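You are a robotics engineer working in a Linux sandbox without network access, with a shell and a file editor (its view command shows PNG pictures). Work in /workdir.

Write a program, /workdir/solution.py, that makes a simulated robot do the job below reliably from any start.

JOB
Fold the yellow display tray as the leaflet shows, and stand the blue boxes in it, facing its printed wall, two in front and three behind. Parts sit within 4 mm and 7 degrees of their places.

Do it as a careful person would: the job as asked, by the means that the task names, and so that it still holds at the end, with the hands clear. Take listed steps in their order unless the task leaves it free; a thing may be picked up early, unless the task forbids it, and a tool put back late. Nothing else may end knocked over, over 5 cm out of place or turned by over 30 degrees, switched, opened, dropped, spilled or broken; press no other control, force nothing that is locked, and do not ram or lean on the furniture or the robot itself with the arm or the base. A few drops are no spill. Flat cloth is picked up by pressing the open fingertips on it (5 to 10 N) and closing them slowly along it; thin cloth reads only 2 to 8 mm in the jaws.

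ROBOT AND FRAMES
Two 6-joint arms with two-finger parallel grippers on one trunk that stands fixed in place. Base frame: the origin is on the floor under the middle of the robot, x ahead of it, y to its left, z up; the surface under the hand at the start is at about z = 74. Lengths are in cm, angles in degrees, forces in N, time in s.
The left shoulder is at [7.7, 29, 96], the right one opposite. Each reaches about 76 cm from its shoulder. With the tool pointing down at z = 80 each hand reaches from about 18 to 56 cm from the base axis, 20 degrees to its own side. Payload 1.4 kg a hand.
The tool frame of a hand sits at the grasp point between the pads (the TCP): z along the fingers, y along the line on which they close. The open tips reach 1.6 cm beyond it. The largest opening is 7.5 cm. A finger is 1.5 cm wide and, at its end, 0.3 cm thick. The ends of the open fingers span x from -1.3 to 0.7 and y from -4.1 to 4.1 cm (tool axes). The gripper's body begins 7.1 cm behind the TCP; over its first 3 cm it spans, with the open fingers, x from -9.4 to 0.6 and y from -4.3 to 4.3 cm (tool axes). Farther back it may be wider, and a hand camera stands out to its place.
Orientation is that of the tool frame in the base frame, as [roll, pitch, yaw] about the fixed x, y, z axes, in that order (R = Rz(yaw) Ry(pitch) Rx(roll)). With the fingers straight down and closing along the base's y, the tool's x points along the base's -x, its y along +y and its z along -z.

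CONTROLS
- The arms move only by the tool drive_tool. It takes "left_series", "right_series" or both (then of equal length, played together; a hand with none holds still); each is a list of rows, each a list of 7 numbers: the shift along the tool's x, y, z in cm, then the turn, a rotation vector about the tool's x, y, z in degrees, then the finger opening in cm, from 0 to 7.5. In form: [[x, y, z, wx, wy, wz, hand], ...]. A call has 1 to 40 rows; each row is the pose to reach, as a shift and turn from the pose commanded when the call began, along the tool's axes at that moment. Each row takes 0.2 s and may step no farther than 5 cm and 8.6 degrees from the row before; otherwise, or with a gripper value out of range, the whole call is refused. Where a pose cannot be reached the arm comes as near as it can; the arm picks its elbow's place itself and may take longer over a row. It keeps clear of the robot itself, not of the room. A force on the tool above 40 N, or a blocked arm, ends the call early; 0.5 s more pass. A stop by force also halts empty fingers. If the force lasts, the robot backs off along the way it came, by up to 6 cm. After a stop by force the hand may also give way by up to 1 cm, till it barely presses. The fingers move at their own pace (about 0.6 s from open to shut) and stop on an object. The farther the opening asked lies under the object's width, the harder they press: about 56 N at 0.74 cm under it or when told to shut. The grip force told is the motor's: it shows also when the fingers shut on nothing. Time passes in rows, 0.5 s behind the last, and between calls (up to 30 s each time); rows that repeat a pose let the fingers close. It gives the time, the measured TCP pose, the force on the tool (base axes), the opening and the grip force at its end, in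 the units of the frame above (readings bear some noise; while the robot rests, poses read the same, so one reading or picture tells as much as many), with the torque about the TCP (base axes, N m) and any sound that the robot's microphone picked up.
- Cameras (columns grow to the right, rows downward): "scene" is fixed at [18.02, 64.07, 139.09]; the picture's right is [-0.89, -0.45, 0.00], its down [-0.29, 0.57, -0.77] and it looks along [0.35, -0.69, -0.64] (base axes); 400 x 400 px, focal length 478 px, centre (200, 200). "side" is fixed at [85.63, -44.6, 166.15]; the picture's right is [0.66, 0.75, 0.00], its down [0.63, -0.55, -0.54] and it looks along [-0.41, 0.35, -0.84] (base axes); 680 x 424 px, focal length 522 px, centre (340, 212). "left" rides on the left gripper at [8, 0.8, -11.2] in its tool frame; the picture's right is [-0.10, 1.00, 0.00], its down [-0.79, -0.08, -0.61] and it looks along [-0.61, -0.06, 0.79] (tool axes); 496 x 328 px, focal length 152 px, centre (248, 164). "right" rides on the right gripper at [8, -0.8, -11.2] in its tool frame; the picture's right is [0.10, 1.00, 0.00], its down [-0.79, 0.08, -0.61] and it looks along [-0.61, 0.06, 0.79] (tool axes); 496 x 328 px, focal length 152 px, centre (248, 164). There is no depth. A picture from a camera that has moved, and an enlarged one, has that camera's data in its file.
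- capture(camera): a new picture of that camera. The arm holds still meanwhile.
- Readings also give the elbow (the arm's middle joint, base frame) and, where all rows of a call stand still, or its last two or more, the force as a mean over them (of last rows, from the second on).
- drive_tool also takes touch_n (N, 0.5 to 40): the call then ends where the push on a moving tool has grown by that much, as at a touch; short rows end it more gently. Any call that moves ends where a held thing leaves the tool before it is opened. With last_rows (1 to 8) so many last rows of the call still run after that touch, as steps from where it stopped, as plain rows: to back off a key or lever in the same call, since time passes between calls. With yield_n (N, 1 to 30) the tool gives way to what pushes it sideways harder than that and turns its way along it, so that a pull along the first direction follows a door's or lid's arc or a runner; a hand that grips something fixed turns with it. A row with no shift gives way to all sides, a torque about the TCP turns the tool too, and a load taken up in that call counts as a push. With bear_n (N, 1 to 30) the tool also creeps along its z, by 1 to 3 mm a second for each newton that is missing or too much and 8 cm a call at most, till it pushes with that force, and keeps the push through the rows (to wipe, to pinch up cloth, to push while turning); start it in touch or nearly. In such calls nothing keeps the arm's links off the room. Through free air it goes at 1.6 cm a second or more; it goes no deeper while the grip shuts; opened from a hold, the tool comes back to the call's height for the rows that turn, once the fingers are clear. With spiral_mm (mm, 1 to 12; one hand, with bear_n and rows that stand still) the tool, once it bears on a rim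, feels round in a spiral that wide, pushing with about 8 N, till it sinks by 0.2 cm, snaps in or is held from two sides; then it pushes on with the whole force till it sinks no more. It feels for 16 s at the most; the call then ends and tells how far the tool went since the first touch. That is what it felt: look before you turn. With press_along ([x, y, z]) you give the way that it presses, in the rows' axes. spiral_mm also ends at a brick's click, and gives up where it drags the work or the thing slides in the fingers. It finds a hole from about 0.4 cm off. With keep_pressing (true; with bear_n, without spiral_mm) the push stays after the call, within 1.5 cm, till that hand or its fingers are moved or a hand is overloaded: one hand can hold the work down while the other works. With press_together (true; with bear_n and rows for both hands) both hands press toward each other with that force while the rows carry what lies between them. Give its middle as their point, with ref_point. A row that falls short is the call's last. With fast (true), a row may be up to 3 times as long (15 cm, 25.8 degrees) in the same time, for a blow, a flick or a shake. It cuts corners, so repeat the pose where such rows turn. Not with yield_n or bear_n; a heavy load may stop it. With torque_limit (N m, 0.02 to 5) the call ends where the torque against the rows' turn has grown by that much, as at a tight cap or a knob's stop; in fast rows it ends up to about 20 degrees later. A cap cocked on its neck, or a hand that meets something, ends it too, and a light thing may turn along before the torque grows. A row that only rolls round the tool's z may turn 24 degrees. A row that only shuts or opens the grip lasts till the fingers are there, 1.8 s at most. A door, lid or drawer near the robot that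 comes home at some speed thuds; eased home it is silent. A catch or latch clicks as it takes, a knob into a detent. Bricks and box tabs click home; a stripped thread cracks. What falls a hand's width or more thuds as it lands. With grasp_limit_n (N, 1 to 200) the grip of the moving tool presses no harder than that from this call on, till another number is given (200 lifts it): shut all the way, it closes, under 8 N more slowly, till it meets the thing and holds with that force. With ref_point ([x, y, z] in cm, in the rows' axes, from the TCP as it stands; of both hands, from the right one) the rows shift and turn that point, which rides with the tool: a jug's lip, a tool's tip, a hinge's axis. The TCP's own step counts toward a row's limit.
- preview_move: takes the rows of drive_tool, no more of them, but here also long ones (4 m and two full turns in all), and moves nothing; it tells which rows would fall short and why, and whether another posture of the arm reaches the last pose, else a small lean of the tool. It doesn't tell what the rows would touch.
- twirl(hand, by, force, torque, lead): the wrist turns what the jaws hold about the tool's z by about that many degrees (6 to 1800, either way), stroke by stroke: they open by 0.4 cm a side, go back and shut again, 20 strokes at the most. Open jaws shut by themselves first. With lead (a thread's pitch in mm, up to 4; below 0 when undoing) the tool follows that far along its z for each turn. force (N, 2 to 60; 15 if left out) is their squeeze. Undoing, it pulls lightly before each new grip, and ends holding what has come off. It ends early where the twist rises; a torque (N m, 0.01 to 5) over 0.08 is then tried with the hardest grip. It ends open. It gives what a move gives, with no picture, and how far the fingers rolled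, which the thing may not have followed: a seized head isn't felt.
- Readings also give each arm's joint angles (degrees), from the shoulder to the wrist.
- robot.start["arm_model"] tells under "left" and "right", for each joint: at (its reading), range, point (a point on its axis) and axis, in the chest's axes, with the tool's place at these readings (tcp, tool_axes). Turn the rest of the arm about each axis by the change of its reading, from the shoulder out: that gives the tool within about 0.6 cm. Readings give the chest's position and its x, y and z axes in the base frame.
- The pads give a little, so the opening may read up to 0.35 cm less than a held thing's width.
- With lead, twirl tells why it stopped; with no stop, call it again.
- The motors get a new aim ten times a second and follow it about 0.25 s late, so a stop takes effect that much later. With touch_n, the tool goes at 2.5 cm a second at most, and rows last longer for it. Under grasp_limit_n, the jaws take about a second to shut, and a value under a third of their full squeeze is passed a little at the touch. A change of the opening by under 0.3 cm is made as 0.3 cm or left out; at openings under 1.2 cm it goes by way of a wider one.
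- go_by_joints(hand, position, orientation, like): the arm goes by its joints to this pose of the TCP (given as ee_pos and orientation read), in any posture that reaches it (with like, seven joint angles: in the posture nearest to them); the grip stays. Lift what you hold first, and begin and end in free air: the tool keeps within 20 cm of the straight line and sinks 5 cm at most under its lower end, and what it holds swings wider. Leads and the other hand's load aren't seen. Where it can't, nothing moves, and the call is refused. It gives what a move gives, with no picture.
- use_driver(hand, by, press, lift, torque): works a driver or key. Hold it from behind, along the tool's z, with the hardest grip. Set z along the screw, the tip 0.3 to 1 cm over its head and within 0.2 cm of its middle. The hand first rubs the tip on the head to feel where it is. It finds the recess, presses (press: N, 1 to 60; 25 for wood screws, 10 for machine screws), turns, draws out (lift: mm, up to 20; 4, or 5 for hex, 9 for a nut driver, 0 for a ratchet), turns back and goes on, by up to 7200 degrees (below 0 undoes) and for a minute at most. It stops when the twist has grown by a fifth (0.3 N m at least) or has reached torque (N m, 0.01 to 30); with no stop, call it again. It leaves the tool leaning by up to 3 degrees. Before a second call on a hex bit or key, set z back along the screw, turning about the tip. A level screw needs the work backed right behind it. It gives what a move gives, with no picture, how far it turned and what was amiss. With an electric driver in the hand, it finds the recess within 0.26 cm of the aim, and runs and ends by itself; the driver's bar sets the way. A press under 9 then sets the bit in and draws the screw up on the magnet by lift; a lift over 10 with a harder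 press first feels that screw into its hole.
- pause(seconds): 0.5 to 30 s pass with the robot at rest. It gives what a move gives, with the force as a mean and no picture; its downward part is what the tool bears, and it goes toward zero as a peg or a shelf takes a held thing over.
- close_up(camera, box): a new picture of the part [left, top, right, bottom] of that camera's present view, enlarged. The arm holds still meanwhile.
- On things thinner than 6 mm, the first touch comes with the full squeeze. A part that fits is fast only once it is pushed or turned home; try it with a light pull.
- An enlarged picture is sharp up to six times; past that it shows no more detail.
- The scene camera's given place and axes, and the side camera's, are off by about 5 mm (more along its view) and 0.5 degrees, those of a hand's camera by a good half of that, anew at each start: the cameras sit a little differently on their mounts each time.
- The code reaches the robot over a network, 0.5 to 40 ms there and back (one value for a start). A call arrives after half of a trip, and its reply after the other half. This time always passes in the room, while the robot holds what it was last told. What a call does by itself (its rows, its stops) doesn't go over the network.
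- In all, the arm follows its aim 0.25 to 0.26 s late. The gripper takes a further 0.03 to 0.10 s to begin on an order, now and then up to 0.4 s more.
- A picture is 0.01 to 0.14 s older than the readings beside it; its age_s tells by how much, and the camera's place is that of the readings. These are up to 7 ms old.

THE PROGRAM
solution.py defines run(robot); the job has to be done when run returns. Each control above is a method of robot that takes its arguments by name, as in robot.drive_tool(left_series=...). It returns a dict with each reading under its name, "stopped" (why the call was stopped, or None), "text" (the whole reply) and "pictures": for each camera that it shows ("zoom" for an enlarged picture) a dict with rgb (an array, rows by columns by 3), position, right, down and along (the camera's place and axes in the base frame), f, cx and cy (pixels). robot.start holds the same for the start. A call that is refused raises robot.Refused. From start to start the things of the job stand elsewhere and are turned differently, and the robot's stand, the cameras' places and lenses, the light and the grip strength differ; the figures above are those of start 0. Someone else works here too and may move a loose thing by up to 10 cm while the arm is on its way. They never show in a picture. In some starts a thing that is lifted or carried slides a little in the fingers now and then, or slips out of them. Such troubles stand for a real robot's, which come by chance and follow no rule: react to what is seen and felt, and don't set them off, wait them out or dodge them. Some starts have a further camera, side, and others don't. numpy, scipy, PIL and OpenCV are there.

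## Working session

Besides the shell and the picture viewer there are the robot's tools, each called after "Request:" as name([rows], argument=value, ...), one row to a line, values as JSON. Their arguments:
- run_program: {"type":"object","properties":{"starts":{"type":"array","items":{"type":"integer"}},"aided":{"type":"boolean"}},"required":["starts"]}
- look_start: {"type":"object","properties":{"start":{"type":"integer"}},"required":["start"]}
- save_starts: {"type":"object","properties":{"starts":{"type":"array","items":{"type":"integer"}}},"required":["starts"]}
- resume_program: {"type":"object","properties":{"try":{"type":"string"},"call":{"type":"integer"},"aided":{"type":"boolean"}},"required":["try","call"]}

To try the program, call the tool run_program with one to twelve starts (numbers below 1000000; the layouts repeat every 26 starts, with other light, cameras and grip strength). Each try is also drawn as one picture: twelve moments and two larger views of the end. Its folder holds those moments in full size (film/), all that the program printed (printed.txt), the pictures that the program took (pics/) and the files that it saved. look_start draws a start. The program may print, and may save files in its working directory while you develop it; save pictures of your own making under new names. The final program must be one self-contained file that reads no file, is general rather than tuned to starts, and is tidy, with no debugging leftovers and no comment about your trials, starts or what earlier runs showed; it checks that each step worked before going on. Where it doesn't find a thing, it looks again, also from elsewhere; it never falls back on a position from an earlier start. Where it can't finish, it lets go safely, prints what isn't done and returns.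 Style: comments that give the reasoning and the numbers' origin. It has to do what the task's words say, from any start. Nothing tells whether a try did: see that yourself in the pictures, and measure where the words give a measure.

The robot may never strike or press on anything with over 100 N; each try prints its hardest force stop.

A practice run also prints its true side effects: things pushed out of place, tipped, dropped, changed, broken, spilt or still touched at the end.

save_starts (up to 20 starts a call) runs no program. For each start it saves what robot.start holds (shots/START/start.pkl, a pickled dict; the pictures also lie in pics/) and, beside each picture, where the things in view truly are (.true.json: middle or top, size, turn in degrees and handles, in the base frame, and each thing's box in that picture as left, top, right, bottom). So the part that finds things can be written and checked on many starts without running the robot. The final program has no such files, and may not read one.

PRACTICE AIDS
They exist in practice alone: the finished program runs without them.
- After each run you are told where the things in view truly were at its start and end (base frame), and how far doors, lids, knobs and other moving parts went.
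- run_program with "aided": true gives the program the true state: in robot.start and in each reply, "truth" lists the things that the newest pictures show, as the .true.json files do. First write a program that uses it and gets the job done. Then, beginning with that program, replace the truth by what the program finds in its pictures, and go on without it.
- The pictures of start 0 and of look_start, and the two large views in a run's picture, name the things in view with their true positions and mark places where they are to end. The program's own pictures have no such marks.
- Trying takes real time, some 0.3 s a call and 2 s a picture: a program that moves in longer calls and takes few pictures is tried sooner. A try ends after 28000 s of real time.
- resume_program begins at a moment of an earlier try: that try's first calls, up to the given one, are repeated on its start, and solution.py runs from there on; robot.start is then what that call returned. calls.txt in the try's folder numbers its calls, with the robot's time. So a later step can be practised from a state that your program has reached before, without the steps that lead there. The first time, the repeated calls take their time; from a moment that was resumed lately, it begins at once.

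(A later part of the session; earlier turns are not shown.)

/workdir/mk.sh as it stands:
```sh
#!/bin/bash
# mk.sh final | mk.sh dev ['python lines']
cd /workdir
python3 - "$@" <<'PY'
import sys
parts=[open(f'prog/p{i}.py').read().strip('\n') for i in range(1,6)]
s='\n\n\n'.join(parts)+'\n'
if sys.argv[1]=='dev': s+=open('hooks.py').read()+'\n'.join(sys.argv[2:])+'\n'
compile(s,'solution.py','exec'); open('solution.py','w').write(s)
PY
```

```bash
cd /workdir && ./mk.sh final && cp solution.py final_101.py && rm -rf prog_101 && cp -r prog prog_101 && md5sum solution.py
```

```text
921cf76022f410a07459e209d8b53a0e  solution.py
```

Request:
run_program(starts=[116,117,118,119,120,121,122,123,124,125,126,127])

```text
start 116: the program ran to its end; ended at 1230 s after 653 calls; force stops 1, the hardest at 40 N; side effects: none; picture: runs/101_start116/film.png
truly, at the start (base frame, cm): yellow display tray middle [48.8, 3.7, 74.1], turned -94.0 degrees; cistern block box middle [35.1, 37.4, 78.1], turned 41.0 degrees; cistern block box middle [55.3, 34.0, 78.1], turned 24.0 degrees; cistern block box middle [35.5, -25.0, 78.1], turned -111.0 degrees; cistern block box middle [35.8, -16.1, 78.1], turned -93.0 degrees; cistern block box middle [62.0, -18.5, 78.1], turned -91.0 degrees; yellow display tray left front ear middle [40.3, 18.4, 74.1], turned to 0.0 degrees (shut 90.0, open 0.0); yellow display tray left inner wall middle [50.1, 23.6, 74.1], turned to 0.0 degrees (shut 90.0, open 0.0); yellow display tray left wall top middle [49.9, 20.7, 74.1], turned to 0.0 degrees (shut 90.0, open 0.0); yellow display tray left outer wall middle [49.7, 17.7, 74.1], turned to 0.0 degrees (shut 90.0, open 0.0); yellow display tray front wall middle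 [39.3, 4.4, 74.1], turned to 0.0 degrees (shut 90.0, open 0.0); yellow display tray left back ear middle [59.2, 17.1, 74.1], turned to 0.0 degrees (shut 90.0, open 0.0); yellow display tray back wall middle [58.3, 3.1, 74.1], turned to 0.0 degrees (shut 90.0, open 0.0); yellow display tray right front ear middle [38.5, -9.7, 74.1], turned to 0.0 degrees (shut 90.0, open 0.0); yellow display tray right inner wall middle [47.5, -16.1, 74.1], turned to 0.0 degrees (shut 90.0, open 0.0); yellow display tray right outer wall middle [47.9, -10.2, 74.1], turned to 0.0 degrees (shut 90.0, open 0.0)
truly, at the end (base frame, cm): yellow display tray middle [36.4, -2.9, 74.1], turned -98.0 degrees; cistern block box middle [32.9, -5.6, 78.4], turned -98.0 degrees; cistern block box middle [40.3, 3.3, 78.4], turned -98.0 degrees; cistern block box middle [33.9, 0.8, 78.4], turned -98.0 degrees; cistern block box middle [38.4, -9.8, 78.4], turned -98.0 degrees; cistern block box middle [39.4, -3.4, 78.4], turned -98.0 degrees; yellow display tray right wall top middle [34.9, -13.9, 79.5], turned to 89.4 degrees (shut 90.0, open 0.0); yellow display tray right outer wall middle [34.9, -14.2, 76.8], turned to 89.5 degrees (shut 90.0, open 0.0); yellow display tray right front ear middle [31.1, -13.3, 76.7], turned to 89.6 degrees (shut 90.0, open 0.0); yellow display tray right inner wall middle [35.0, -13.5, 76.9], turned to 89.8 degrees (shut 90.0, open 0.0); yellow display tray right back ear middle [38.7, -14.4, 76.7], turned to 89.6 degrees (shut 90.0, open 0.0); yellow display tray left wall top middle [37.9, 8.0, 79.5], turned to 89.3 degrees (shut 90.0, open 0.0); yellow display tray left front ear middle [34.1, 8.5, 76.7], turned to 89.6 degrees (shut 90.0, open 0.0); yellow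 display tray left outer wall middle [38.0, 8.3, 76.8], turned to 89.5 degrees (shut 90.0, open 0.0); yellow display tray left inner wall middle [37.9, 7.6, 76.9], turned to 89.9 degrees (shut 90.0, open 0.0); yellow display tray left back ear middle [41.8, 7.4, 76.7], turned to 89.6 degrees (shut 90.0, open 0.0)
truly, parts that move: yellow display tray left front ear turns from 90 (shut) to 0 (open) degrees: 0 at the start, -77.7 to 161.1 on the way, 89.6 at the end; yellow display tray left inner wall turns from 90 (shut) to 0 (open) degrees: 0 at the start, 0 to 110.5 on the way, 89.9 at the end; yellow display tray left wall top turns from 90 (shut) to 0 (open) degrees: 0 at the start, -0.1 to 91.9 on the way, 89.3 at the end; yellow display tray left outer wall turns from 90 (shut) to 0 (open) degrees: 0 at the start, -0.1 to 90.6 on the way, 89.5 at the end; yellow display tray front wall turns from 90 (shut) to 0 (open) degrees: 0 at the start, 0 to 160.8 on the way, 89.4 at the end; yellow display tray left back ear turns from 90 (shut) to 0 (open) degrees: 0 at the start, -68.9 to 156.8 on the way, 89.6 at the end; yellow display tray back wall turns from 90 (shut) to 0 (open) degrees: 0 at the start, 0 to 159.6 on the way, 89.4 at the end; yellow display tray right front ear turns from 90 (shut) to 0 (open) degrees: 0 at the start, -77.7 to 161.4 on the way, 89.6 at the end
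standing the boxes in the tray: stopped in row 6 (right hand): the held thing left the tool; the commanded pose is now the measured one; looking again
Done: the tray is locked and the five boxes stand in their places.

start 117: the program ran to its end; ended at 1052 s after 565 calls; force stops 0; side effects: none; picture: runs/101_start117/film.png
truly, at the start (base frame, cm): yellow display tray middle [47.4, 1.1, 74.1], turned -112.0 degrees; cistern block box middle [42.2, 29.8, 78.1], turned -54.0 degrees; cistern block box middle [57.0, 31.8, 78.1], turned -52.0 degrees; cistern block box middle [28.2, -25.4, 78.1], turned -97.0 degrees; cistern block box middle [42.2, -28.7, 78.1], turned 85.0 degrees; cistern block box middle [55.2, -28.2, 78.1], turned -95.0 degrees; yellow display tray right front ear middle [33.3, -8.3, 74.1], turned to 0.0 degrees (shut 90.0, open 0.0); yellow display tray right inner wall middle [39.8, -17.3, 74.1], turned to 0.0 degrees (shut 90.0, open 0.0); yellow display tray right wall top middle [40.9, -14.6, 74.1], turned to 0.0 degrees (shut 90.0, open 0.0); yellow display tray front wall middle [38.5, 4.8, 74.1], turned to 0.0 degrees (shut 90.0, open 0.0); yellow display tray right outer wall middle [42.0, -11.8, 74.1], turned to 0.0 degrees (shut 90.0, open 0.0); yellow display tray left front ear middle [44.0, 17.7, 74.1], turned to 0.0 degrees (shut 90.0, open 0.0); yellow display tray right back ear middle [50.7, -15.5, 74.1], turned to 0.0 degrees (shut 90.0, open 0.0); yellow display tray left outer wall middle [52.7, 14.1, 74.1], turned to 0.0 degrees (shut 90.0, open 0.0); yellow display tray left wall top middle [53.9, 16.8, 74.1], turned to 0.0 degrees (shut 90.0, open 0.0); yellow display tray left inner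 wall middle [55.0, 19.5, 74.1], turned to 0.0 degrees (shut 90.0, open 0.0)
truly, at the end (base frame, cm): yellow display tray middle [37.9, -1.6, 74.1], turned -94.0 degrees; cistern block box middle [40.9, -1.6, 78.4], turned -94.0 degrees; cistern block box middle [41.3, 5.0, 78.4], turned -93.0 degrees; cistern block box middle [35.2, 2.1, 78.4], turned -93.0 degrees; cistern block box middle [34.7, -4.6, 78.4], turned -93.0 degrees; cistern block box middle [40.6, -8.4, 78.4], turned -94.0 degrees; yellow display tray right wall top middle [37.2, -12.6, 79.4], turned to 90.6 degrees (shut 90.0, open 0.0); yellow display tray right front ear middle [33.4, -12.3, 76.7], turned to 89.6 degrees (shut 90.0, open 0.0); yellow display tray right outer wall middle [37.2, -12.9, 76.8], turned to 89.5 degrees (shut 90.0, open 0.0); yellow display tray right inner wall middle [37.2, -12.2, 76.8], turned to 88.7 degrees (shut 90.0, open 0.0); yellow display tray right back ear middle [41.0, -12.8, 76.7], turned to 89.6 degrees (shut 90.0, open 0.0); yellow display tray left wall top middle [38.6, 9.4, 79.5], turned to 87.5 degrees (shut 90.0, open 0.0); yellow display tray left front ear middle [34.8, 9.7, 76.7], turned to 89.6 degrees (shut 90.0, open 0.0); yellow display tray left outer wall middle [38.7, 9.8, 76.8], turned to 89.5 degrees (shut 90.0, open 0.0); yellow display tray left inner wall middle [38.6, 9.1, 76.9], turned to 91.8 degrees (shut 90.0, open 0.0); yellow display tray left back ear middle [42.5, 9.2, 76.7], turned to 89.6 degrees (shut 90.0, open 0.0)
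truly, parts that move: yellow display tray right front ear turns from 90 (shut) to 0 (open) degrees: 0 at the start, -76.6 to 162.5 on the way, 89.6 at the end; yellow display tray right inner wall turns from 90 (shut) to 0 (open) degrees: 0 at the start, 0 to 111.1 on the way, 88.7 at the end; yellow display tray right wall top turns from 90 (shut) to 0 (open) degrees: 0 at the start, 0 to 97.7 on the way, 90.6 at the end; yellow display tray front wall turns from 90 (shut) to 0 (open) degrees: 0 at the start, 0 to 160.6 on the way, 89.4 at the end; yellow display tray right outer wall turns from 90 (shut) to 0 (open) degrees: 0 at the start, -0.2 to 90.9 on the way, 89.5 at the end; yellow display tray left front ear turns from 90 (shut) to 0 (open) degrees: 0 at the start, -76.6 to 161.6 on the way, 89.6 at the end; yellow display tray right back ear turns from 90 (shut) to 0 (open) degrees: 0 at the start, -48.4 to 156.4 on the way, 89.6 at the end; yellow display tray left outer wall turns from 90 (shut) to 0 (open) degrees: 0 at the start, 0 to 90.5 on the way, 89.5 at the end
Done: the tray is locked and the five boxes stand in their places.

start 118: the program ran to its end; ended at 1096 s after 569 calls; force stops 1, the hardest at 40 N; side effects: none; picture: runs/101_start118/film.png
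truly, at the start (base frame, cm): yellow display tray middle [50.1, -4.3, 74.1], turned -65.0 degrees; cistern block box middle [34.4, 19.0, 78.1], turned 37.0 degrees; cistern block box middle [46.5, 29.8, 78.1], turned -117.0 degrees; cistern block box middle [36.9, -32.7, 78.1], turned -50.0 degrees; cistern block box middle [45.9, -39.7, 78.1], turned 86.0 degrees; cistern block box middle [59.5, -31.9, 78.1], turned -95.0 degrees; yellow display tray left front ear middle [35.7, 4.6, 74.1], turned to 0.0 degrees (shut 90.0, open 0.0); yellow display tray front wall middle [41.4, -8.3, 74.1], turned to 0.0 degrees (shut 90.0, open 0.0); yellow display tray left inner wall middle [41.8, 13.8, 74.1], turned to 0.0 degrees (shut 90.0, open 0.0); yellow display tray right front ear middle [47.3, -21.0, 74.1], turned to 0.0 degrees (shut 90.0, open 0.0); yellow display tray left wall top middle [43.0, 11.1, 74.1], turned to 0.0 degrees (shut 90.0, open 0.0); yellow display tray left outer wall middle [44.3, 8.4, 74.1], turned to 0.0 degrees (shut 90.0, open 0.0); yellow display tray right outer wall middle [55.9, -17.0, 74.1], turned to 0.0 degrees (shut 90.0, open 0.0); yellow display tray right wall top middle [57.1, -19.8, 74.1], turned to 0.0 degrees (shut 90.0, open 0.0); yellow display tray left back ear middle [52.8, 12.4, 74.1], turned to 0.0 degrees (shut 90.0, open 0.0); yellow display tray right inner wall middle [58.4, -22.4, 74.1], turned to 0.0 degrees (shut 90.0, open 0.0)
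truly, at the end (base frame, cm): yellow display tray middle [36.8, -1.7, 74.1], turned -92.0 degrees; cistern block box middle [39.9, -1.8, 78.4], turned -92.0 degrees; cistern block box middle [39.6, -8.6, 78.4], turned -92.0 degrees; cistern block box middle [33.7, -4.9, 78.4], turned -92.0 degrees; cistern block box middle [33.9, 1.9, 78.4], turned -92.0 degrees; cistern block box middle [40.1, 4.8, 78.4], turned -92.0 degrees; yellow display tray right wall top middle [36.4, -12.7, 79.5], turned to 89.2 degrees (shut 90.0, open 0.0); yellow display tray right front ear middle [32.6, -12.6, 76.7], turned to 89.6 degrees (shut 90.0, open 0.0); yellow display tray right outer wall middle [36.4, -13.1, 76.8], turned to 89.5 degrees (shut 90.0, open 0.0); yellow display tray right inner wall middle [36.4, -12.3, 76.9], turned to 90.1 degrees (shut 90.0, open 0.0); yellow display tray right back ear middle [40.2, -12.9, 76.7], turned to 89.6 degrees (shut 90.0, open 0.0); yellow display tray left wall top middle [37.3, 9.3, 79.5], turned to 87.9 degrees (shut 90.0, open 0.0); yellow display tray left front ear middle [33.5, 9.4, 76.7], turned to 89.6 degrees (shut 90.0, open 0.0); yellow display tray left outer wall middle [37.3, 9.6, 76.8], turned to 89.5 degrees (shut 90.0, open 0.0); yellow display tray left inner wall middle [37.3, 8.9, 76.9], turned to 91.3 degrees (shut 90.0, open 0.0); yellow display tray left back ear middle [41.1, 9.1, 76.7], turned to 89.6 degrees (shut 90.0, open 0.0)
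truly, parts that move: yellow display tray left front ear turns from 90 (shut) to 0 (open) degrees: 0 at the start, -77 to 161.6 on the way, 89.6 at the end; yellow display tray front wall turns from 90 (shut) to 0 (open) degrees: 0 at the start, 0 to 160.7 on the way, 89.4 at the end; yellow display tray left inner wall turns from 90 (shut) to 0 (open) degrees: 0 at the start, 0 to 107.9 on the way, 91.3 at the end; yellow display tray right front ear turns from 90 (shut) to 0 (open) degrees: 0 at the start, -77 to 162.5 on the way, 89.6 at the end; yellow display tray left wall top turns from 90 (shut) to 0 (open) degrees: 0 at the start, 0 to 96.1 on the way, 87.9 at the end; yellow display tray left outer wall turns from 90 (shut) to 0 (open) degrees: 0 at the start, -0.1 to 90.6 on the way, 89.5 at the end; yellow display tray right outer wall turns from 90 (shut) to 0 (open) degrees: 0 at the start, -0.2 to 90.7 on the way, 89.5 at the end; yellow display tray right wall top turns from 90 (shut) to 0 (open) degrees: 0 at the start, 0 to 91.5 on the way, 89.2 at the end
creasing an end flap: a box did not stay where it was put; looking again
Done: the tray is locked and the five boxes stand in their places.

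start 119: the program ran to its end; ended at 1157 s after 618 calls; force stops 0; side effects: none; picture: runs/101_start119/film.png
truly, at the start (base frame, cm): yellow display tray middle [52.3, -11.0, 74.1], turned -106.0 degrees; cistern block box middle [41.0, 21.0, 78.1], turned -121.0 degrees; cistern block box middle [49.8, 24.0, 78.1], turned -168.0 degrees; cistern block box middle [36.7, -36.0, 78.1], turned 171.0 degrees; cistern block box middle [47.4, -37.2, 78.1], turned 164.0 degrees; cistern block box middle [70.5, -26.2, 78.1], turned -107.0 degrees; yellow display tray left front ear middle [47.1, 5.1, 74.1], turned to 0.0 degrees (shut 90.0, open 0.0); yellow display tray front wall middle [43.1, -8.3, 74.1], turned to 0.0 degrees (shut 90.0, open 0.0); yellow display tray left outer wall middle [56.2, 2.4, 74.1], turned to 0.0 degrees (shut 90.0, open 0.0); yellow display tray right front ear middle [39.3, -21.9, 74.1], turned to 0.0 degrees (shut 90.0, open 0.0); yellow display tray left wall top middle [57.0, 5.3, 74.1], turned to 0.0 degrees (shut 90.0, open 0.0); yellow display tray left inner wall middle [57.8, 8.1, 74.1], turned to 0.0 degrees (shut 90.0, open 0.0); yellow display tray right inner wall middle [46.7, -30.1, 74.1], turned to 0.0 degrees (shut 90.0, open 0.0); yellow display tray right wall top middle [47.5, -27.3, 74.1], turned to 0.0 degrees (shut 90.0, open 0.0); yellow display tray right outer wall middle [48.4, -24.5, 74.1], turned to 0.0 degrees (shut 90.0, open 0.0); yellow display tray left back ear middle [65.2, -0.1, 74.1], turned to 0.0 degrees (shut 90.0, open 0.0)
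truly, at the end (base frame, cm): yellow display tray middle [36.4, -2.0, 74.1], turned -95.0 degrees; cistern block box middle [39.4, -2.2, 78.4], turned -96.0 degrees; cistern block box middle [38.9, -8.9, 78.4], turned -95.0 degrees; cistern block box middle [33.6, 1.5, 78.4], turned -95.0 degrees; cistern block box middle [33.0, -4.8, 78.4], turned -95.0 degrees; cistern block box middle [40.0, 4.4, 78.4], turned -95.0 degrees; yellow display tray right wall top middle [35.4, -13.0, 79.5], turned to 89.7 degrees (shut 90.0, open 0.0); yellow display tray right outer wall middle [35.4, -13.3, 76.8], turned to 89.5 degrees (shut 90.0, open 0.0); yellow display tray right front ear middle [31.6, -12.6, 76.7], turned to 89.6 degrees (shut 90.0, open 0.0); yellow display tray right inner wall middle [35.5, -12.6, 76.8], turned to 89.5 degrees (shut 90.0, open 0.0); yellow display tray right back ear middle [39.3, -13.3, 76.7], turned to 89.6 degrees (shut 90.0, open 0.0); yellow display tray left wall top middle [37.4, 9.0, 79.5], turned to 88.7 degrees (shut 90.0, open 0.0); yellow display tray left front ear middle [33.6, 9.3, 76.7], turned to 89.6 degrees (shut 90.0, open 0.0); yellow display tray left outer wall middle [37.5, 9.3, 76.8], turned to 89.5 degrees (shut 90.0, open 0.0); yellow display tray left inner wall middle [37.4, 8.6, 76.9], turned to 90.5 degrees (shut 90.0, open 0.0); yellow display tray left back ear middle [41.3, 8.6, 76.7], turned to 89.6 degrees (shut 90.0, open 0.0)
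truly, parts that move: yellow display tray left front ear turns from 90 (shut) to 0 (open) degrees: 0 at the start, -76.4 to 162.8 on the way, 89.6 at the end; yellow display tray front wall turns from 90 (shut) to 0 (open) degrees: 0 at the start, 0 to 160.5 on the way, 89.4 at the end; yellow display tray left outer wall turns from 90 (shut) to 0 (open) degrees: 0 at the start, -0.1 to 90.6 on the way, 89.5 at the end; yellow display tray right front ear turns from 90 (shut) to 0 (open) degrees: 0 at the start, -76.4 to 163.1 on the way, 89.6 at the end; yellow display tray left wall top turns from 90 (shut) to 0 (open) degrees: 0 at the start, -0.1 to 94.6 on the way, 88.7 at the end; yellow display tray left inner wall turns from 90 (shut) to 0 (open) degrees: 0 at the start, 0 to 108 on the way, 90.5 at the end; yellow display tray right inner wall turns from 90 (shut) to 0 (open) degrees: 0 at the start, 0 to 108.8 on the way, 89.5 at the end; yellow display tray right wall top turns from 90 (shut) to 0 (open) degrees: 0 at the start, -0.2 to 89.8 on the way, 89.7 at the end
Done: the tray is locked and the five boxes stand in their places.

start 120: the program ran to its end; ended at 1045 s after 543 calls; force stops 0; side effects: none; picture: runs/101_start120/film.png
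truly, at the start (base frame, cm): yellow display tray middle [46.8, 4.9, 74.1], turned -76.0 degrees; cistern block box middle [48.3, 34.7, 78.1], turned -64.0 degrees; cistern block box middle [64.0, 28.7, 78.1], turned -110.0 degrees; cistern block box middle [39.4, -27.6, 78.1], turned -92.0 degrees; cistern block box middle [37.1, -17.3, 78.1], turned -60.0 degrees; cistern block box middle [47.9, -32.5, 78.1], turned 109.0 degrees; yellow display tray left front ear middle [34.2, 16.2, 74.1], turned to 0.0 degrees (shut 90.0, open 0.0); yellow display tray left wall top middle [42.6, 21.4, 74.1], turned to 0.0 degrees (shut 90.0, open 0.0); yellow display tray left outer wall middle [43.4, 18.5, 74.1], turned to 0.0 degrees (shut 90.0, open 0.0); yellow display tray right front ear middle [41.2, -11.1, 74.1], turned to 0.0 degrees (shut 90.0, open 0.0); yellow display tray left inner wall middle [41.9, 24.2, 74.1], turned to 0.0 degrees (shut 90.0, open 0.0); yellow display tray front wall middle [37.6, 2.5, 74.1], turned to 0.0 degrees (shut 90.0, open 0.0); yellow display tray left back ear middle [52.5, 20.9, 74.1], turned to 0.0 degrees (shut 90.0, open 0.0); yellow display tray right outer wall middle [50.3, -8.7, 74.1], turned to 0.0 degrees (shut 90.0, open 0.0); yellow display tray right wall top middle [51.0, -11.6, 74.1], turned to 0.0 degrees (shut 90.0, open 0.0); yellow display tray right inner wall middle [51.8, -14.4, 74.1], turned to 0.0 degrees (shut 90.0, open 0.0)
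truly, at the end (base frame, cm): yellow display tray middle [36.7, -2.0, 74.1], turned -94.0 degrees; cistern block box middle [39.6, -2.2, 78.4], turned -93.0 degrees; cistern block box middle [40.0, 4.6, 78.4], turned -94.0 degrees; cistern block box middle [34.0, 1.6, 78.4], turned -94.0 degrees; cistern block box middle [33.2, -5.1, 78.4], turned -94.0 degrees; cistern block box middle [39.4, -9.0, 78.4], turned -94.0 degrees; yellow display tray right wall top middle [36.0, -13.0, 79.4], turned to 91.0 degrees (shut 90.0, open 0.0); yellow display tray right outer wall middle [36.0, -13.3, 76.8], turned to 89.5 degrees (shut 90.0, open 0.0); yellow display tray right front ear middle [32.2, -12.8, 76.7], turned to 89.6 degrees (shut 90.0, open 0.0); yellow display tray right inner wall middle [36.0, -12.6, 76.8], turned to 88.2 degrees (shut 90.0, open 0.0); yellow display tray right back ear middle [39.8, -13.2, 76.7], turned to 89.6 degrees (shut 90.0, open 0.0); yellow display tray left wall top middle [37.4, 9.0, 79.5], turned to 88.0 degrees (shut 90.0, open 0.0); yellow display tray left front ear middle [33.5, 9.2, 76.7], turned to 89.6 degrees (shut 90.0, open 0.0); yellow display tray left outer wall middle [37.4, 9.3, 76.8], turned to 89.5 degrees (shut 90.0, open 0.0); yellow display tray left inner wall middle [37.4, 8.6, 76.9], turned to 91.2 degrees (shut 90.0, open 0.0); yellow display tray left back ear middle [41.2, 8.7, 76.7], turned to 89.6 degrees (shut 90.0, open 0.0)
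truly, parts that move: yellow display tray left front ear turns from 90 (shut) to 0 (open) degrees: 0 at the start, -77.2 to 162.1 on the way, 89.6 at the end; yellow display tray left wall top turns from 90 (shut) to 0 (open) degrees: 0 at the start, -0.2 to 97.6 on the way, 88 at the end; yellow display tray left outer wall turns from 90 (shut) to 0 (open) degrees: 0 at the start, 0 to 90.6 on the way, 89.5 at the end; yellow display tray right front ear turns from 90 (shut) to 0 (open) degrees: 0 at the start, -77.2 to 162.3 on the way, 89.6 at the end; yellow display tray left inner wall turns from 90 (shut) to 0 (open) degrees: 0 at the start, 0 to 107.7 on the way, 91.2 at the end; yellow display tray front wall turns from 90 (shut) to 0 (open) degrees: 0 at the start, 0 to 160.7 on the way, 89.4 at the end; yellow display tray left back ear turns from 90 (shut) to 0 (open) degrees: 0 at the start, -43.2 to 157.9 on the way, 89.6 at the end; yellow display tray right outer wall turns from 90 (shut) to 0 (open) degrees: 0 at the start, -0.2 to 90.9 on the way, 89.5 at the end
Done: the tray is locked and the five boxes stand in their places.

start 121: the program ran to its end; ended at 1128 s after 584 calls; force stops 1, the hardest at 40 N; side effects: none; picture: runs/101_start121/film.png
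truly, at the start (base frame, cm): yellow display tray middle [45.9, 6.9, 74.1], turned -67.0 degrees; cistern block box middle [40.2, 36.2, 78.1], turned -86.0 degrees; cistern block box middle [54.0, 35.4, 78.1], turned -88.0 degrees; cistern block box middle [37.8, -24.0, 78.1], turned -91.0 degrees; cistern block box middle [45.8, -25.5, 78.1], turned -101.0 degrees; cistern block box middle [60.9, -20.9, 78.1], turned -93.0 degrees; yellow display tray left inner wall middle [38.1, 25.3, 74.1], turned to 0.0 degrees (shut 90.0, open 0.0); yellow display tray left wall top middle [39.3, 22.6, 74.1], turned to 0.0 degrees (shut 90.0, open 0.0); yellow display tray left outer wall middle [40.4, 19.8, 74.1], turned to 0.0 degrees (shut 90.0, open 0.0); yellow display tray left front ear middle [31.7, 16.2, 74.1], turned to 0.0 degrees (shut 90.0, open 0.0); yellow display tray left back ear middle [49.1, 23.6, 74.1], turned to 0.0 degrees (shut 90.0, open 0.0); yellow display tray right front ear middle [42.7, -9.7, 74.1], turned to 0.0 degrees (shut 90.0, open 0.0)
truly, at the end (base frame, cm): yellow display tray middle [36.9, -1.2, 74.1], turned -95.0 degrees; cistern block box middle [40.7, 5.1, 78.4], turned -95.0 degrees; cistern block box middle [34.1, 2.4, 78.4], turned -95.0 degrees; cistern block box middle [33.7, -4.2, 78.4], turned -94.0 degrees; cistern block box middle [39.8, -1.5, 78.4], turned -95.0 degrees; cistern block box middle [39.3, -8.2, 78.4], turned -96.0 degrees; yellow display tray right wall top middle [36.0, -12.2, 79.5], turned to 88.5 degrees (shut 90.0, open 0.0); yellow display tray right outer wall middle [36.0, -12.5, 76.8], turned to 89.5 degrees (shut 90.0, open 0.0); yellow display tray right front ear middle [32.2, -11.8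, 76.7], turned to 89.6 degrees (shut 90.0, open 0.0); yellow display tray right inner wall middle [36.0, -11.8, 76.9], turned to 90.7 degrees (shut 90.0, open 0.0); yellow display tray right back ear middle [39.8, -12.5, 76.7], turned to 89.6 degrees (shut 90.0, open 0.0); yellow display tray left wall top middle [37.9, 9.8, 79.5], turned to 88.7 degrees (shut 90.0, open 0.0); yellow display tray left front ear middle [34.1, 10.1, 76.7], turned to 89.6 degrees (shut 90.0, open 0.0); yellow display tray left outer wall middle [37.9, 10.1, 76.8], turned to 89.5 degrees (shut 90.0, open 0.0); yellow display tray left inner wall middle [37.9, 9.4, 76.9], turned to 90.5 degrees (shut 90.0, open 0.0); yellow display tray left back ear middle [41.7, 9.4, 76.7], turned to 89.6 degrees (shut 90.0, open 0.0)
truly, parts that move: yellow display tray left inner wall turns from 90 (shut) to 0 (open) degrees: 0 at the start, 0 to 111.1 on the way, 90.5 at the end; yellow display tray left wall top turns from 90 (shut) to 0 (open) degrees: 0 at the start, -0.4 to 89.8 on the way, 88.7 at the end; yellow display tray left outer wall turns from 90 (shut) to 0 (open) degrees: 0 at the start, -0.1 to 90.5 on the way, 89.5 at the end; yellow display tray left front ear turns from 90 (shut) to 0 (open) degrees: 0 at the start, -76.2 to 161.8 on the way, 89.6 at the end; yellow display tray left back ear turns from 90 (shut) to 0 (open) degrees: 0 at the start, -71.5 to 156.1 on the way, 89.6 at the end; yellow display tray right front ear turns from 90 (shut) to 0 (open) degrees: 0 at the start, -76.2 to 162 on the way, 89.6 at the end; yellow display tray right inner wall turns from 90 (shut) to 0 (open) degrees: 0 at the start, -0.1 to 110.2 on the way, 90.7 at the end; yellow display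 tray front wall turns from 90 (shut) to 0 (open) degrees: 0 at the start, 0 to 160.4 on the way, 89.4 at the end
creasing an end flap: stopped in row 14 (left hand): the force on the tool passed its limit at 40 N (the readings are from after the stop); the commanded pose is now the measured one; looking again
Done: the tray is locked and the five boxes stand in their places.

start 122: the program ran to its end; ended at 1048 s after 547 calls; force stops 0; side effects: none; picture: runs/101_start122/film.png
truly, at the start (base frame, cm): yellow display tray middle [51.8, -3.4, 74.1], turned -69.0 degrees; cistern block box middle [37.5, 26.5, 78.1], turned -116.0 degrees; cistern block box middle [62.1, 22.9, 78.1], turned -132.0 degrees; cistern block box middle [38.8, -28.2, 78.1], turned -71.0 degrees; cistern block box middle [50.2, -32.5, 78.1], turned -94.0 degrees; cistern block box middle [58.1, -37.4, 78.1], turned -75.0 degrees; yellow display tray left front ear middle [38.0, 6.5, 74.1], turned to 0.0 degrees (shut 90.0, open 0.0); yellow display tray left inner wall middle [44.8, 15.3, 74.1], turned to 0.0 degrees (shut 90.0, open 0.0); yellow display tray left wall top middle [45.8, 12.5, 74.1], turned to 0.0 degrees (shut 90.0, open 0.0); yellow display tray left outer wall middle [46.9, 9.7, 74.1], turned to 0.0 degrees (shut 90.0, open 0.0); yellow display tray front wall middle [42.9, -6.7, 74.1], turned to 0.0 degrees (shut 90.0, open 0.0); yellow display tray left back ear middle [55.7, 13.1, 74.1], turned to 0.0 degrees (shut 90.0, open 0.0); yellow display tray back wall middle [60.8, 0.0, 74.1], turned to 0.0 degrees (shut 90.0, open 0.0); yellow display tray right front ear middle [47.9, -19.8, 74.1], turned to 0.0 degrees (shut 90.0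, open 0.0); yellow display tray right outer wall middle [56.7, -16.4, 74.1], turned to 0.0 degrees (shut 90.0, open 0.0)
truly, at the end (base frame, cm): yellow display tray middle [36.7, -1.5, 74.1], turned -94.0 degrees; cistern block box middle [39.8, -1.8, 78.4], turned -95.0 degrees; cistern block box middle [40.2, 4.7, 78.4], turned -95.0 degrees; cistern block box middle [33.3, -4.6, 78.4], turned -94.0 degrees; cistern block box middle [39.2, -8.4, 78.4], turned -94.0 degrees; cistern block box middle [33.8, 2.0, 78.4], turned -95.0 degrees; yellow display tray right wall top middle [35.9, -12.5, 79.5], turned to 88.3 degrees (shut 90.0, open 0.0); yellow display tray right outer wall middle [35.9, -12.9, 76.8], turned to 89.5 degrees (shut 90.0, open 0.0); yellow display tray right front ear middle [32.1, -12.2, 76.7], turned to 89.6 degrees (shut 90.0, open 0.0); yellow display tray right inner wall middle [35.9, -12.2, 76.9], turned to 90.9 degrees (shut 90.0, open 0.0); yellow display tray right back ear middle [39.7, -12.8, 76.7], turned to 89.6 degrees (shut 90.0, open 0.0); yellow display tray left wall top middle [37.6, 9.4, 79.5], turned to 88.2 degrees (shut 90.0, open 0.0); yellow display tray left front ear middle [33.8, 9.7, 76.7], turned to 89.6 degrees (shut 90.0, open 0.0); yellow display tray left outer wall middle [37.6, 9.8, 76.8], turned to 89.5 degrees (shut 90.0, open 0.0); yellow display tray left inner wall middle [37.6, 9.1, 76.9], turned to 91.0 degrees (shut 90.0, open 0.0); yellow display tray left back ear middle [41.4, 9.1, 76.7], turned to 89.6 degrees (shut 90.0, open 0.0)
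truly, parts that move: yellow display tray left front ear turns from 90 (shut) to 0 (open) degrees: 0 at the start, -77.1 to 162.3 on the way, 89.6 at the end; yellow display tray left inner wall turns from 90 (shut) to 0 (open) degrees: 0 at the start, -0.2 to 107.1 on the way, 91 at the end; yellow display tray left wall top turns from 90 (shut) to 0 (open) degrees: 0 at the start, 0 to 88.2 on the way, 88.2 at the end; yellow display tray left outer wall turns from 90 (shut) to 0 (open) degrees: 0 at the start, -0.1 to 90.5 on the way, 89.5 at the end; yellow display tray front wall turns from 90 (shut) to 0 (open) degrees: 0 at the start, 0 to 160.7 on the way, 89.4 at the end; yellow display tray left back ear turns from 90 (shut) to 0 (open) degrees: 0 at the start, -72.3 to 156.6 on the way, 89.6 at the end; yellow display tray back wall turns from 90 (shut) to 0 (open) degrees: 0 at the start, 0 to 159.6 on the way, 89.4 at the end; yellow display tray right front ear turns from 90 (shut) to 0 (open) degrees: 0 at the start, -77.1 to 161.9 on the way, 89.6 at the end
Done: the tray is locked and the five boxes stand in their places.

start 123: the program ran to its end; ended at 1100 s after 592 calls; force stops 0; side effects: none; picture: runs/101_start123/film.png
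truly, at the start (base frame, cm): yellow display tray middle [50.7, 4.3, 74.1], turned -72.0 degrees; cistern block box middle [35.5, 29.7, 78.1], turned -53.0 degrees; cistern block box middle [51.5, 30.7, 78.1], turned 5.0 degrees; cistern block box middle [29.7, -21.2, 78.1], turned 124.0 degrees; cistern block box middle [51.7, -29.8, 78.1], turned -84.0 degrees; cistern block box middle [58.7, -27.6, 78.1], turned -46.0 degrees; yellow display tray left front ear middle [37.4, 14.8, 74.1], turned to 0.0 degrees (shut 90.0, open 0.0); yellow display tray left inner wall middle [44.6, 23.3, 74.1], turned to 0.0 degrees (shut 90.0, open 0.0); yellow display tray left wall top middle [45.5, 20.5, 74.1], turned to 0.0 degrees (shut 90.0, open 0.0); yellow display tray left outer wall middle [46.4, 17.6, 74.1], turned to 0.0 degrees (shut 90.0, open 0.0); yellow display tray front wall middle [41.6, 1.4, 74.1], turned to 0.0 degrees (shut 90.0, open 0.0); yellow display tray left back ear middle [55.4, 20.6, 74.1], turned to 0.0 degrees (shut 90.0, open 0.0); yellow display tray back wall middle [59.8, 7.2, 74.1], turned to 0.0 degrees (shut 90.0, open 0.0); yellow display tray right front ear middle [46.0, -12.0, 74.1], turned to 0.0 degrees (shut 90.0, open 0.0); yellow display tray right outer wall middle [54.9, -9.0, 74.1], turned to 0.0 degrees (shut 90.0, open 0.0); yellow display tray right wall top middle [55.8, -11.9, 74.1], turned to 0.0 degrees (shut 90.0, open 0.0)
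truly, at the end (base frame, cm): yellow display tray middle [37.1, -1.6, 74.1], turned -92.0 degrees; cistern block box middle [40.3, 5.0, 78.4], turned -92.0 degrees; cistern block box middle [34.1, 1.9, 78.4], turned -92.0 degrees; cistern block box middle [34.0, -4.7, 78.4], turned -92.0 degrees; cistern block box middle [39.7, -8.4, 78.4], turned -92.0 degrees; cistern block box middle [40.3, -1.7, 78.4], turned -92.0 degrees; yellow display tray right wall top middle [36.6, -12.6, 79.5], turned to 89.7 degrees (shut 90.0, open 0.0); yellow display tray right front ear middle [32.8, -12.4, 76.7], turned to 89.6 degrees (shut 90.0, open 0.0); yellow display tray right outer wall middle [36.6, -12.9, 76.8], turned to 89.5 degrees (shut 90.0, open 0.0); yellow display tray right inner wall middle [36.6, -12.2, 76.8], turned to 89.6 degrees (shut 90.0, open 0.0); yellow display tray left wall top middle [37.5, 9.4, 79.5], turned to 88.5 degrees (shut 90.0, open 0.0); yellow display tray left front ear middle [33.7, 9.6, 76.7], turned to 89.6 degrees (shut 90.0, open 0.0); yellow display tray left outer wall middle [37.5, 9.8, 76.8], turned to 89.5 degrees (shut 90.0, open 0.0); yellow display tray left inner wall middle [37.5, 9.0, 76.9], turned to 90.7 degrees (shut 90.0, open 0.0); yellow display tray left back ear middle [41.3, 9.3, 76.7], turned to 89.6 degrees (shut 90.0, open 0.0); yellow display tray front wall middle [30.1, -1.3, 76.8], turned to 89.4 degrees (shut 90.0, open 0.0)
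truly, parts that move: yellow display tray left front ear turns from 90 (shut) to 0 (open) degrees: 0 at the start, -76.5 to 161.5 on the way, 89.6 at the end; yellow display tray left inner wall turns from 90 (shut) to 0 (open) degrees: 0 at the start, -0.1 to 107.4 on the way, 90.7 at the end; yellow display tray left wall top turns from 90 (shut) to 0 (open) degrees: 0 at the start, -0.2 to 95.7 on the way, 88.5 at the end; yellow display tray left outer wall turns from 90 (shut) to 0 (open) degrees: 0 at the start, -0.1 to 90.6 on the way, 89.5 at the end; yellow display tray front wall turns from 90 (shut) to 0 (open) degrees: 0 at the start, 0 to 160.5 on the way, 89.4 at the end; yellow display tray left back ear turns from 90 (shut) to 0 (open) degrees: 0 at the start, -53 to 155.4 on the way, 89.6 at the end; yellow display tray back wall turns from 90 (shut) to 0 (open) degrees: 0 at the start, 0 to 154.3 on the way, 89.4 at the end; yellow display tray right front ear turns from 90 (shut) to 0 (open) degrees: 0 at the start, -76.5 to 162.1 on the way, 89.6 at the end
Done: the tray is locked and the five boxes stand in their places.

start 124: the program ran to its end; ended at 1069 s after 561 calls; force stops 0; side effects: none; picture: runs/101_start124/film.png
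truly, at the start (base frame, cm): yellow display tray middle [49.4, -3.8, 74.1], turned -88.0 degrees; cistern block box middle [35.8, 17.4, 78.1], turned 173.0 degrees; cistern block box middle [42.9, 24.0, 78.1], turned -79.0 degrees; cistern block box middle [32.4, -29.3, 78.1], turned -65.0 degrees; cistern block box middle [46.3, -31.2, 78.1], turned 143.0 degrees; cistern block box middle [65.9, -25.4, 78.1], turned -117.0 degrees; yellow display tray left front ear middle [39.6, 10.0, 74.1], turned to 0.0 degrees (shut 90.0, open 0.0); yellow display tray front wall middle [39.9, -4.1, 74.1], turned to 0.0 degrees (shut 90.0, open 0.0); yellow display tray left outer wall middle [49.0, 10.2, 74.1], turned to 0.0 degrees (shut 90.0, open 0.0); yellow display tray left wall top middle [48.9, 13.2, 74.1], turned to 0.0 degrees (shut 90.0, open 0.0); yellow display tray left inner wall middle [48.8, 16.1, 74.1], turned to 0.0 degrees (shut 90.0, open 0.0); yellow display tray left back ear middle [58.4, 10.6, 74.1], turned to 0.0 degrees (shut 90.0, open 0.0); yellow display tray right front ear middle [40.4, -18.1, 74.1], turned to 0.0 degrees (shut 90.0, open 0.0); yellow display tray back wall middle [59.0, -3.5, 74.1], turned to 0.0 degrees (shut 90.0, open 0.0); yellow display tray right outer wall middle [49.9, -17.8, 74.1], turned to 0.0 degrees (shut 90.0, open 0.0); yellow display tray right wall top middle [50.0, -20.8, 74.1], turned to 0.0 degrees (shut 90.0, open 0.0)
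truly, at the end (base frame, cm): yellow display tray middle [37.1, -2.6, 74.1], turned -98.0 degrees; cistern block box middle [39.2, -9.5, 78.4], turned -98.0 degrees; cistern block box middle [41.1, 3.7, 78.4], turned -98.0 degrees; cistern block box middle [33.4, -5.5, 78.4], turned -98.0 degrees; cistern block box middle [34.4, 1.1, 78.4], turned -98.0 degrees; cistern block box middle [40.1, -3.2, 78.4], turned -98.0 degrees; yellow display tray right wall top middle [35.6, -13.5, 79.5], turned to 90.1 degrees (shut 90.0, open 0.0); yellow display tray right outer wall middle [35.5, -13.8, 76.8], turned to 89.5 degrees (shut 90.0, open 0.0); yellow display tray right front ear middle [31.8, -12.9, 76.7], turned to 89.6 degrees (shut 90.0, open 0.0); yellow display tray right inner wall middle [35.6, -13.1, 76.8], turned to 89.2 degrees (shut 90.0, open 0.0); yellow display tray right back ear middle [39.4, -14.0, 76.7], turned to 89.6 degrees (shut 90.0, open 0.0); yellow display tray left wall top middle [38.7, 8.3, 79.5], turned to 88.7 degrees (shut 90.0, open 0.0); yellow display tray left front ear middle [34.8, 8.9, 76.7], turned to 89.6 degrees (shut 90.0, open 0.0); yellow display tray left outer wall middle [38.7, 8.7, 76.8], turned to 89.5 degrees (shut 90.0, open 0.0); yellow display tray left inner wall middle [38.6, 8.0, 76.9], turned to 90.5 degrees (shut 90.0, open 0.0); yellow display tray left back ear middle [42.5, 7.8, 76.7], turned to 89.6 degrees (shut 90.0, open 0.0)
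truly, parts that move: yellow display tray left front ear turns from 90 (shut) to 0 (open) degrees: 0 at the start, -76.7 to 162.4 on the way, 89.6 at the end; yellow display tray front wall turns from 90 (shut) to 0 (open) degrees: 0 at the start, 0 to 160.6 on the way, 89.4 at the end; yellow display tray left outer wall turns from 90 (shut) to 0 (open) degrees: 0 at the start, 0 to 90.6 on the way, 89.5 at the end; yellow display tray left wall top turns from 90 (shut) to 0 (open) degrees: 0 at the start, 0 to 98.6 on the way, 88.7 at the end; yellow display tray left inner wall turns from 90 (shut) to 0 (open) degrees: 0 at the start, -0.1 to 111.1 on the way, 90.5 at the end; yellow display tray left back ear turns from 90 (shut) to 0 (open) degrees: 0 at the start, -69.8 to 156.8 on the way, 89.6 at the end; yellow display tray right front ear turns from 90 (shut) to 0 (open) degrees: 0 at the start, -76.7 to 162.6 on the way, 89.6 at the end; yellow display tray back wall turns from 90 (shut) to 0 (open) degrees: 0 at the start, 0 to 159.6 on the way, 89.4 at the end
Done: the tray is locked and the five boxes stand in their places.

start 125: the program ran to its end; ended at 1063 s after 565 calls; force stops 0; side effects: none; picture: runs/101_start125/film.png
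truly, at the start (base frame, cm): yellow display tray middle [51.6, 3.5, 74.1], turned -111.0 degrees; cistern block box middle [45.7, 25.9, 78.1], turned -99.0 degrees; cistern block box middle [57.9, 30.2, 78.1], turned -86.0 degrees; cistern block box middle [44.7, -23.2, 78.1], turned -50.0 degrees; cistern block box middle [53.2, -25.1, 78.1], turned -92.0 degrees; cistern block box middle [62.2, -29.5, 78.1], turned -87.0 degrees; yellow display tray left front ear middle [47.8, 20.0, 74.1], turned to 0.0 degrees (shut 90.0, open 0.0); yellow display tray front wall middle [42.6, 6.9, 74.1], turned to 0.0 degrees (shut 90.0, open 0.0); yellow display tray left outer wall middle [56.6, 16.6, 74.1], turned to 0.0 degrees (shut 90.0, open 0.0); yellow display tray left wall top middle [57.6, 19.4, 74.1], turned to 0.0 degrees (shut 90.0, open 0.0); yellow display tray left inner wall middle [58.7, 22.2, 74.1], turned to 0.0 degrees (shut 90.0, open 0.0); yellow display tray right front ear middle [37.8, -6.3, 74.1], turned to 0.0 degrees (shut 90.0, open 0.0); yellow display tray left back ear middle [65.4, 13.3, 74.1], turned to 0.0 degrees (shut 90.0, open 0.0); yellow display tray back wall middle [60.5, 0.1, 74.1], turned to 0.0 degrees (shut 90.0, open 0.0); yellow display tray right outer wall middle [46.6, -9.5, 74.1], turned to 0.0 degrees (shut 90.0, open 0.0); yellow display tray right wall top middle [45.5, -12.3, 74.1], turned to 0.0 degrees (shut 90.0, open 0.0)
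truly, at the end (base frame, cm): yellow display tray middle [37.6, -0.5, 74.1], turned -95.0 degrees; cistern block box middle [40.7, -0.7, 78.4], turned -95.0 degrees; cistern block box middle [41.4, 6.0, 78.4], turned -95.0 degrees; cistern block box middle [34.2, -3.5, 78.4], turned -95.0 degrees; cistern block box middle [40.2, -7.4, 78.4], turned -96.0 degrees; cistern block box middle [34.9, 3.2, 78.4], turned -96.0 degrees; yellow display tray right wall top middle [36.6, -11.4, 79.5], turned to 88.6 degrees (shut 90.0, open 0.0); yellow display tray right outer wall middle [36.6, -11.8, 76.8], turned to 89.5 degrees (shut 90.0, open 0.0); yellow display tray right front ear middle [32.8, -11.1, 76.7], turned to 89.6 degrees (shut 90.0, open 0.0); yellow display tray right inner wall middle [36.7, -11.1, 76.9], turned to 90.6 degrees (shut 90.0, open 0.0); yellow display tray left wall top middle [38.7, 10.5, 79.5], turned to 89.5 degrees (shut 90.0, open 0.0); yellow display tray left front ear middle [34.8, 10.9, 76.7], turned to 89.6 degrees (shut 90.0, open 0.0); yellow display tray right back ear middle [40.5, -11.8, 76.7], turned to 89.6 degrees (shut 90.0, open 0.0); yellow display tray left outer wall middle [38.7, 10.8, 76.8], turned to 89.5 degrees (shut 90.0, open 0.0); yellow display tray left inner wall middle [38.6, 10.1, 76.8], turned to 89.7 degrees (shut 90.0, open 0.0); yellow display tray left back ear middle [42.5, 10.2, 76.7], turned to 89.6 degrees (shut 90.0, open 0.0)
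truly, parts that move: yellow display tray left front ear turns from 90 (shut) to 0 (open) degrees: 0 at the start, -76.9 to 161.7 on the way, 89.6 at the end; yellow display tray front wall turns from 90 (shut) to 0 (open) degrees: 0 at the start, 0 to 160.6 on the way, 89.4 at the end; yellow display tray left outer wall turns from 90 (shut) to 0 (open) degrees: 0 at the start, -0.2 to 90.6 on the way, 89.5 at the end; yellow display tray left wall top turns from 90 (shut) to 0 (open) degrees: 0 at the start, 0 to 94.7 on the way, 89.5 at the end; yellow display tray left inner wall turns from 90 (shut) to 0 (open) degrees: 0 at the start, 0 to 107.1 on the way, 89.7 at the end; yellow display tray right front ear turns from 90 (shut) to 0 (open) degrees: 0 at the start, -76.9 to 162.3 on the way, 89.6 at the end; yellow display tray left back ear turns from 90 (shut) to 0 (open) degrees: 0 at the start, -59.5 to 154.3 on the way, 89.6 at the end; yellow display tray back wall turns from 90 (shut) to 0 (open) degrees: 0 at the start, 0 to 156.3 on the way, 89.4 at the end
Done: the tray is locked and the five boxes stand in their places.

start 126: the program ran to its end; ended at 1103 s after 588 calls; force stops 0; side effects: none; picture: runs/101_start126/film.png
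truly, at the start (base frame, cm): yellow display tray middle [49.0, 5.8, 74.1], turned -76.0 degrees; cistern block box middle [34.7, 24.5, 78.1], turned 128.0 degrees; cistern block box middle [62.3, 31.5, 78.1], turned -128.0 degrees; cistern block box middle [38.4, -21.3, 78.1], turned -100.0 degrees; cistern block box middle [46.3, -25.4, 78.1], turned -106.0 degrees; cistern block box middle [59.4, -26.3, 78.1], turned -100.0 degrees; yellow display tray left front ear middle [36.4, 17.1, 74.1], turned to 0.0 degrees (shut 90.0, open 0.0); yellow display tray left outer wall middle [45.6, 19.4, 74.1], turned to 0.0 degrees (shut 90.0, open 0.0); yellow display tray left wall top middle [44.8, 22.3, 74.1], turned to 0.0 degrees (shut 90.0, open 0.0); yellow display tray right front ear middle [43.3, -10.2, 74.1], turned to 0.0 degrees (shut 90.0, open 0.0); yellow display tray left inner wall middle [44.1, 25.1, 74.1], turned to 0.0 degrees (shut 90.0, open 0.0); yellow display tray front wall middle [39.7, 3.4, 74.1], turned to 0.0 degrees (shut 90.0, open 0.0); yellow display tray left back ear middle [54.7, 21.7, 74.1], turned to 0.0 degrees (shut 90.0, open 0.0); yellow display tray right outer wall middle [52.4, -7.8, 74.1], turned to 0.0 degrees (shut 90.0, open 0.0); yellow display tray right wall top middle [53.2, -10.7, 74.1], turned to 0.0 degrees (shut 90.0, open 0.0); yellow display tray right inner wall middle [53.9, -13.5, 74.1], turned to 0.0 degrees (shut 90.0, open 0.0)
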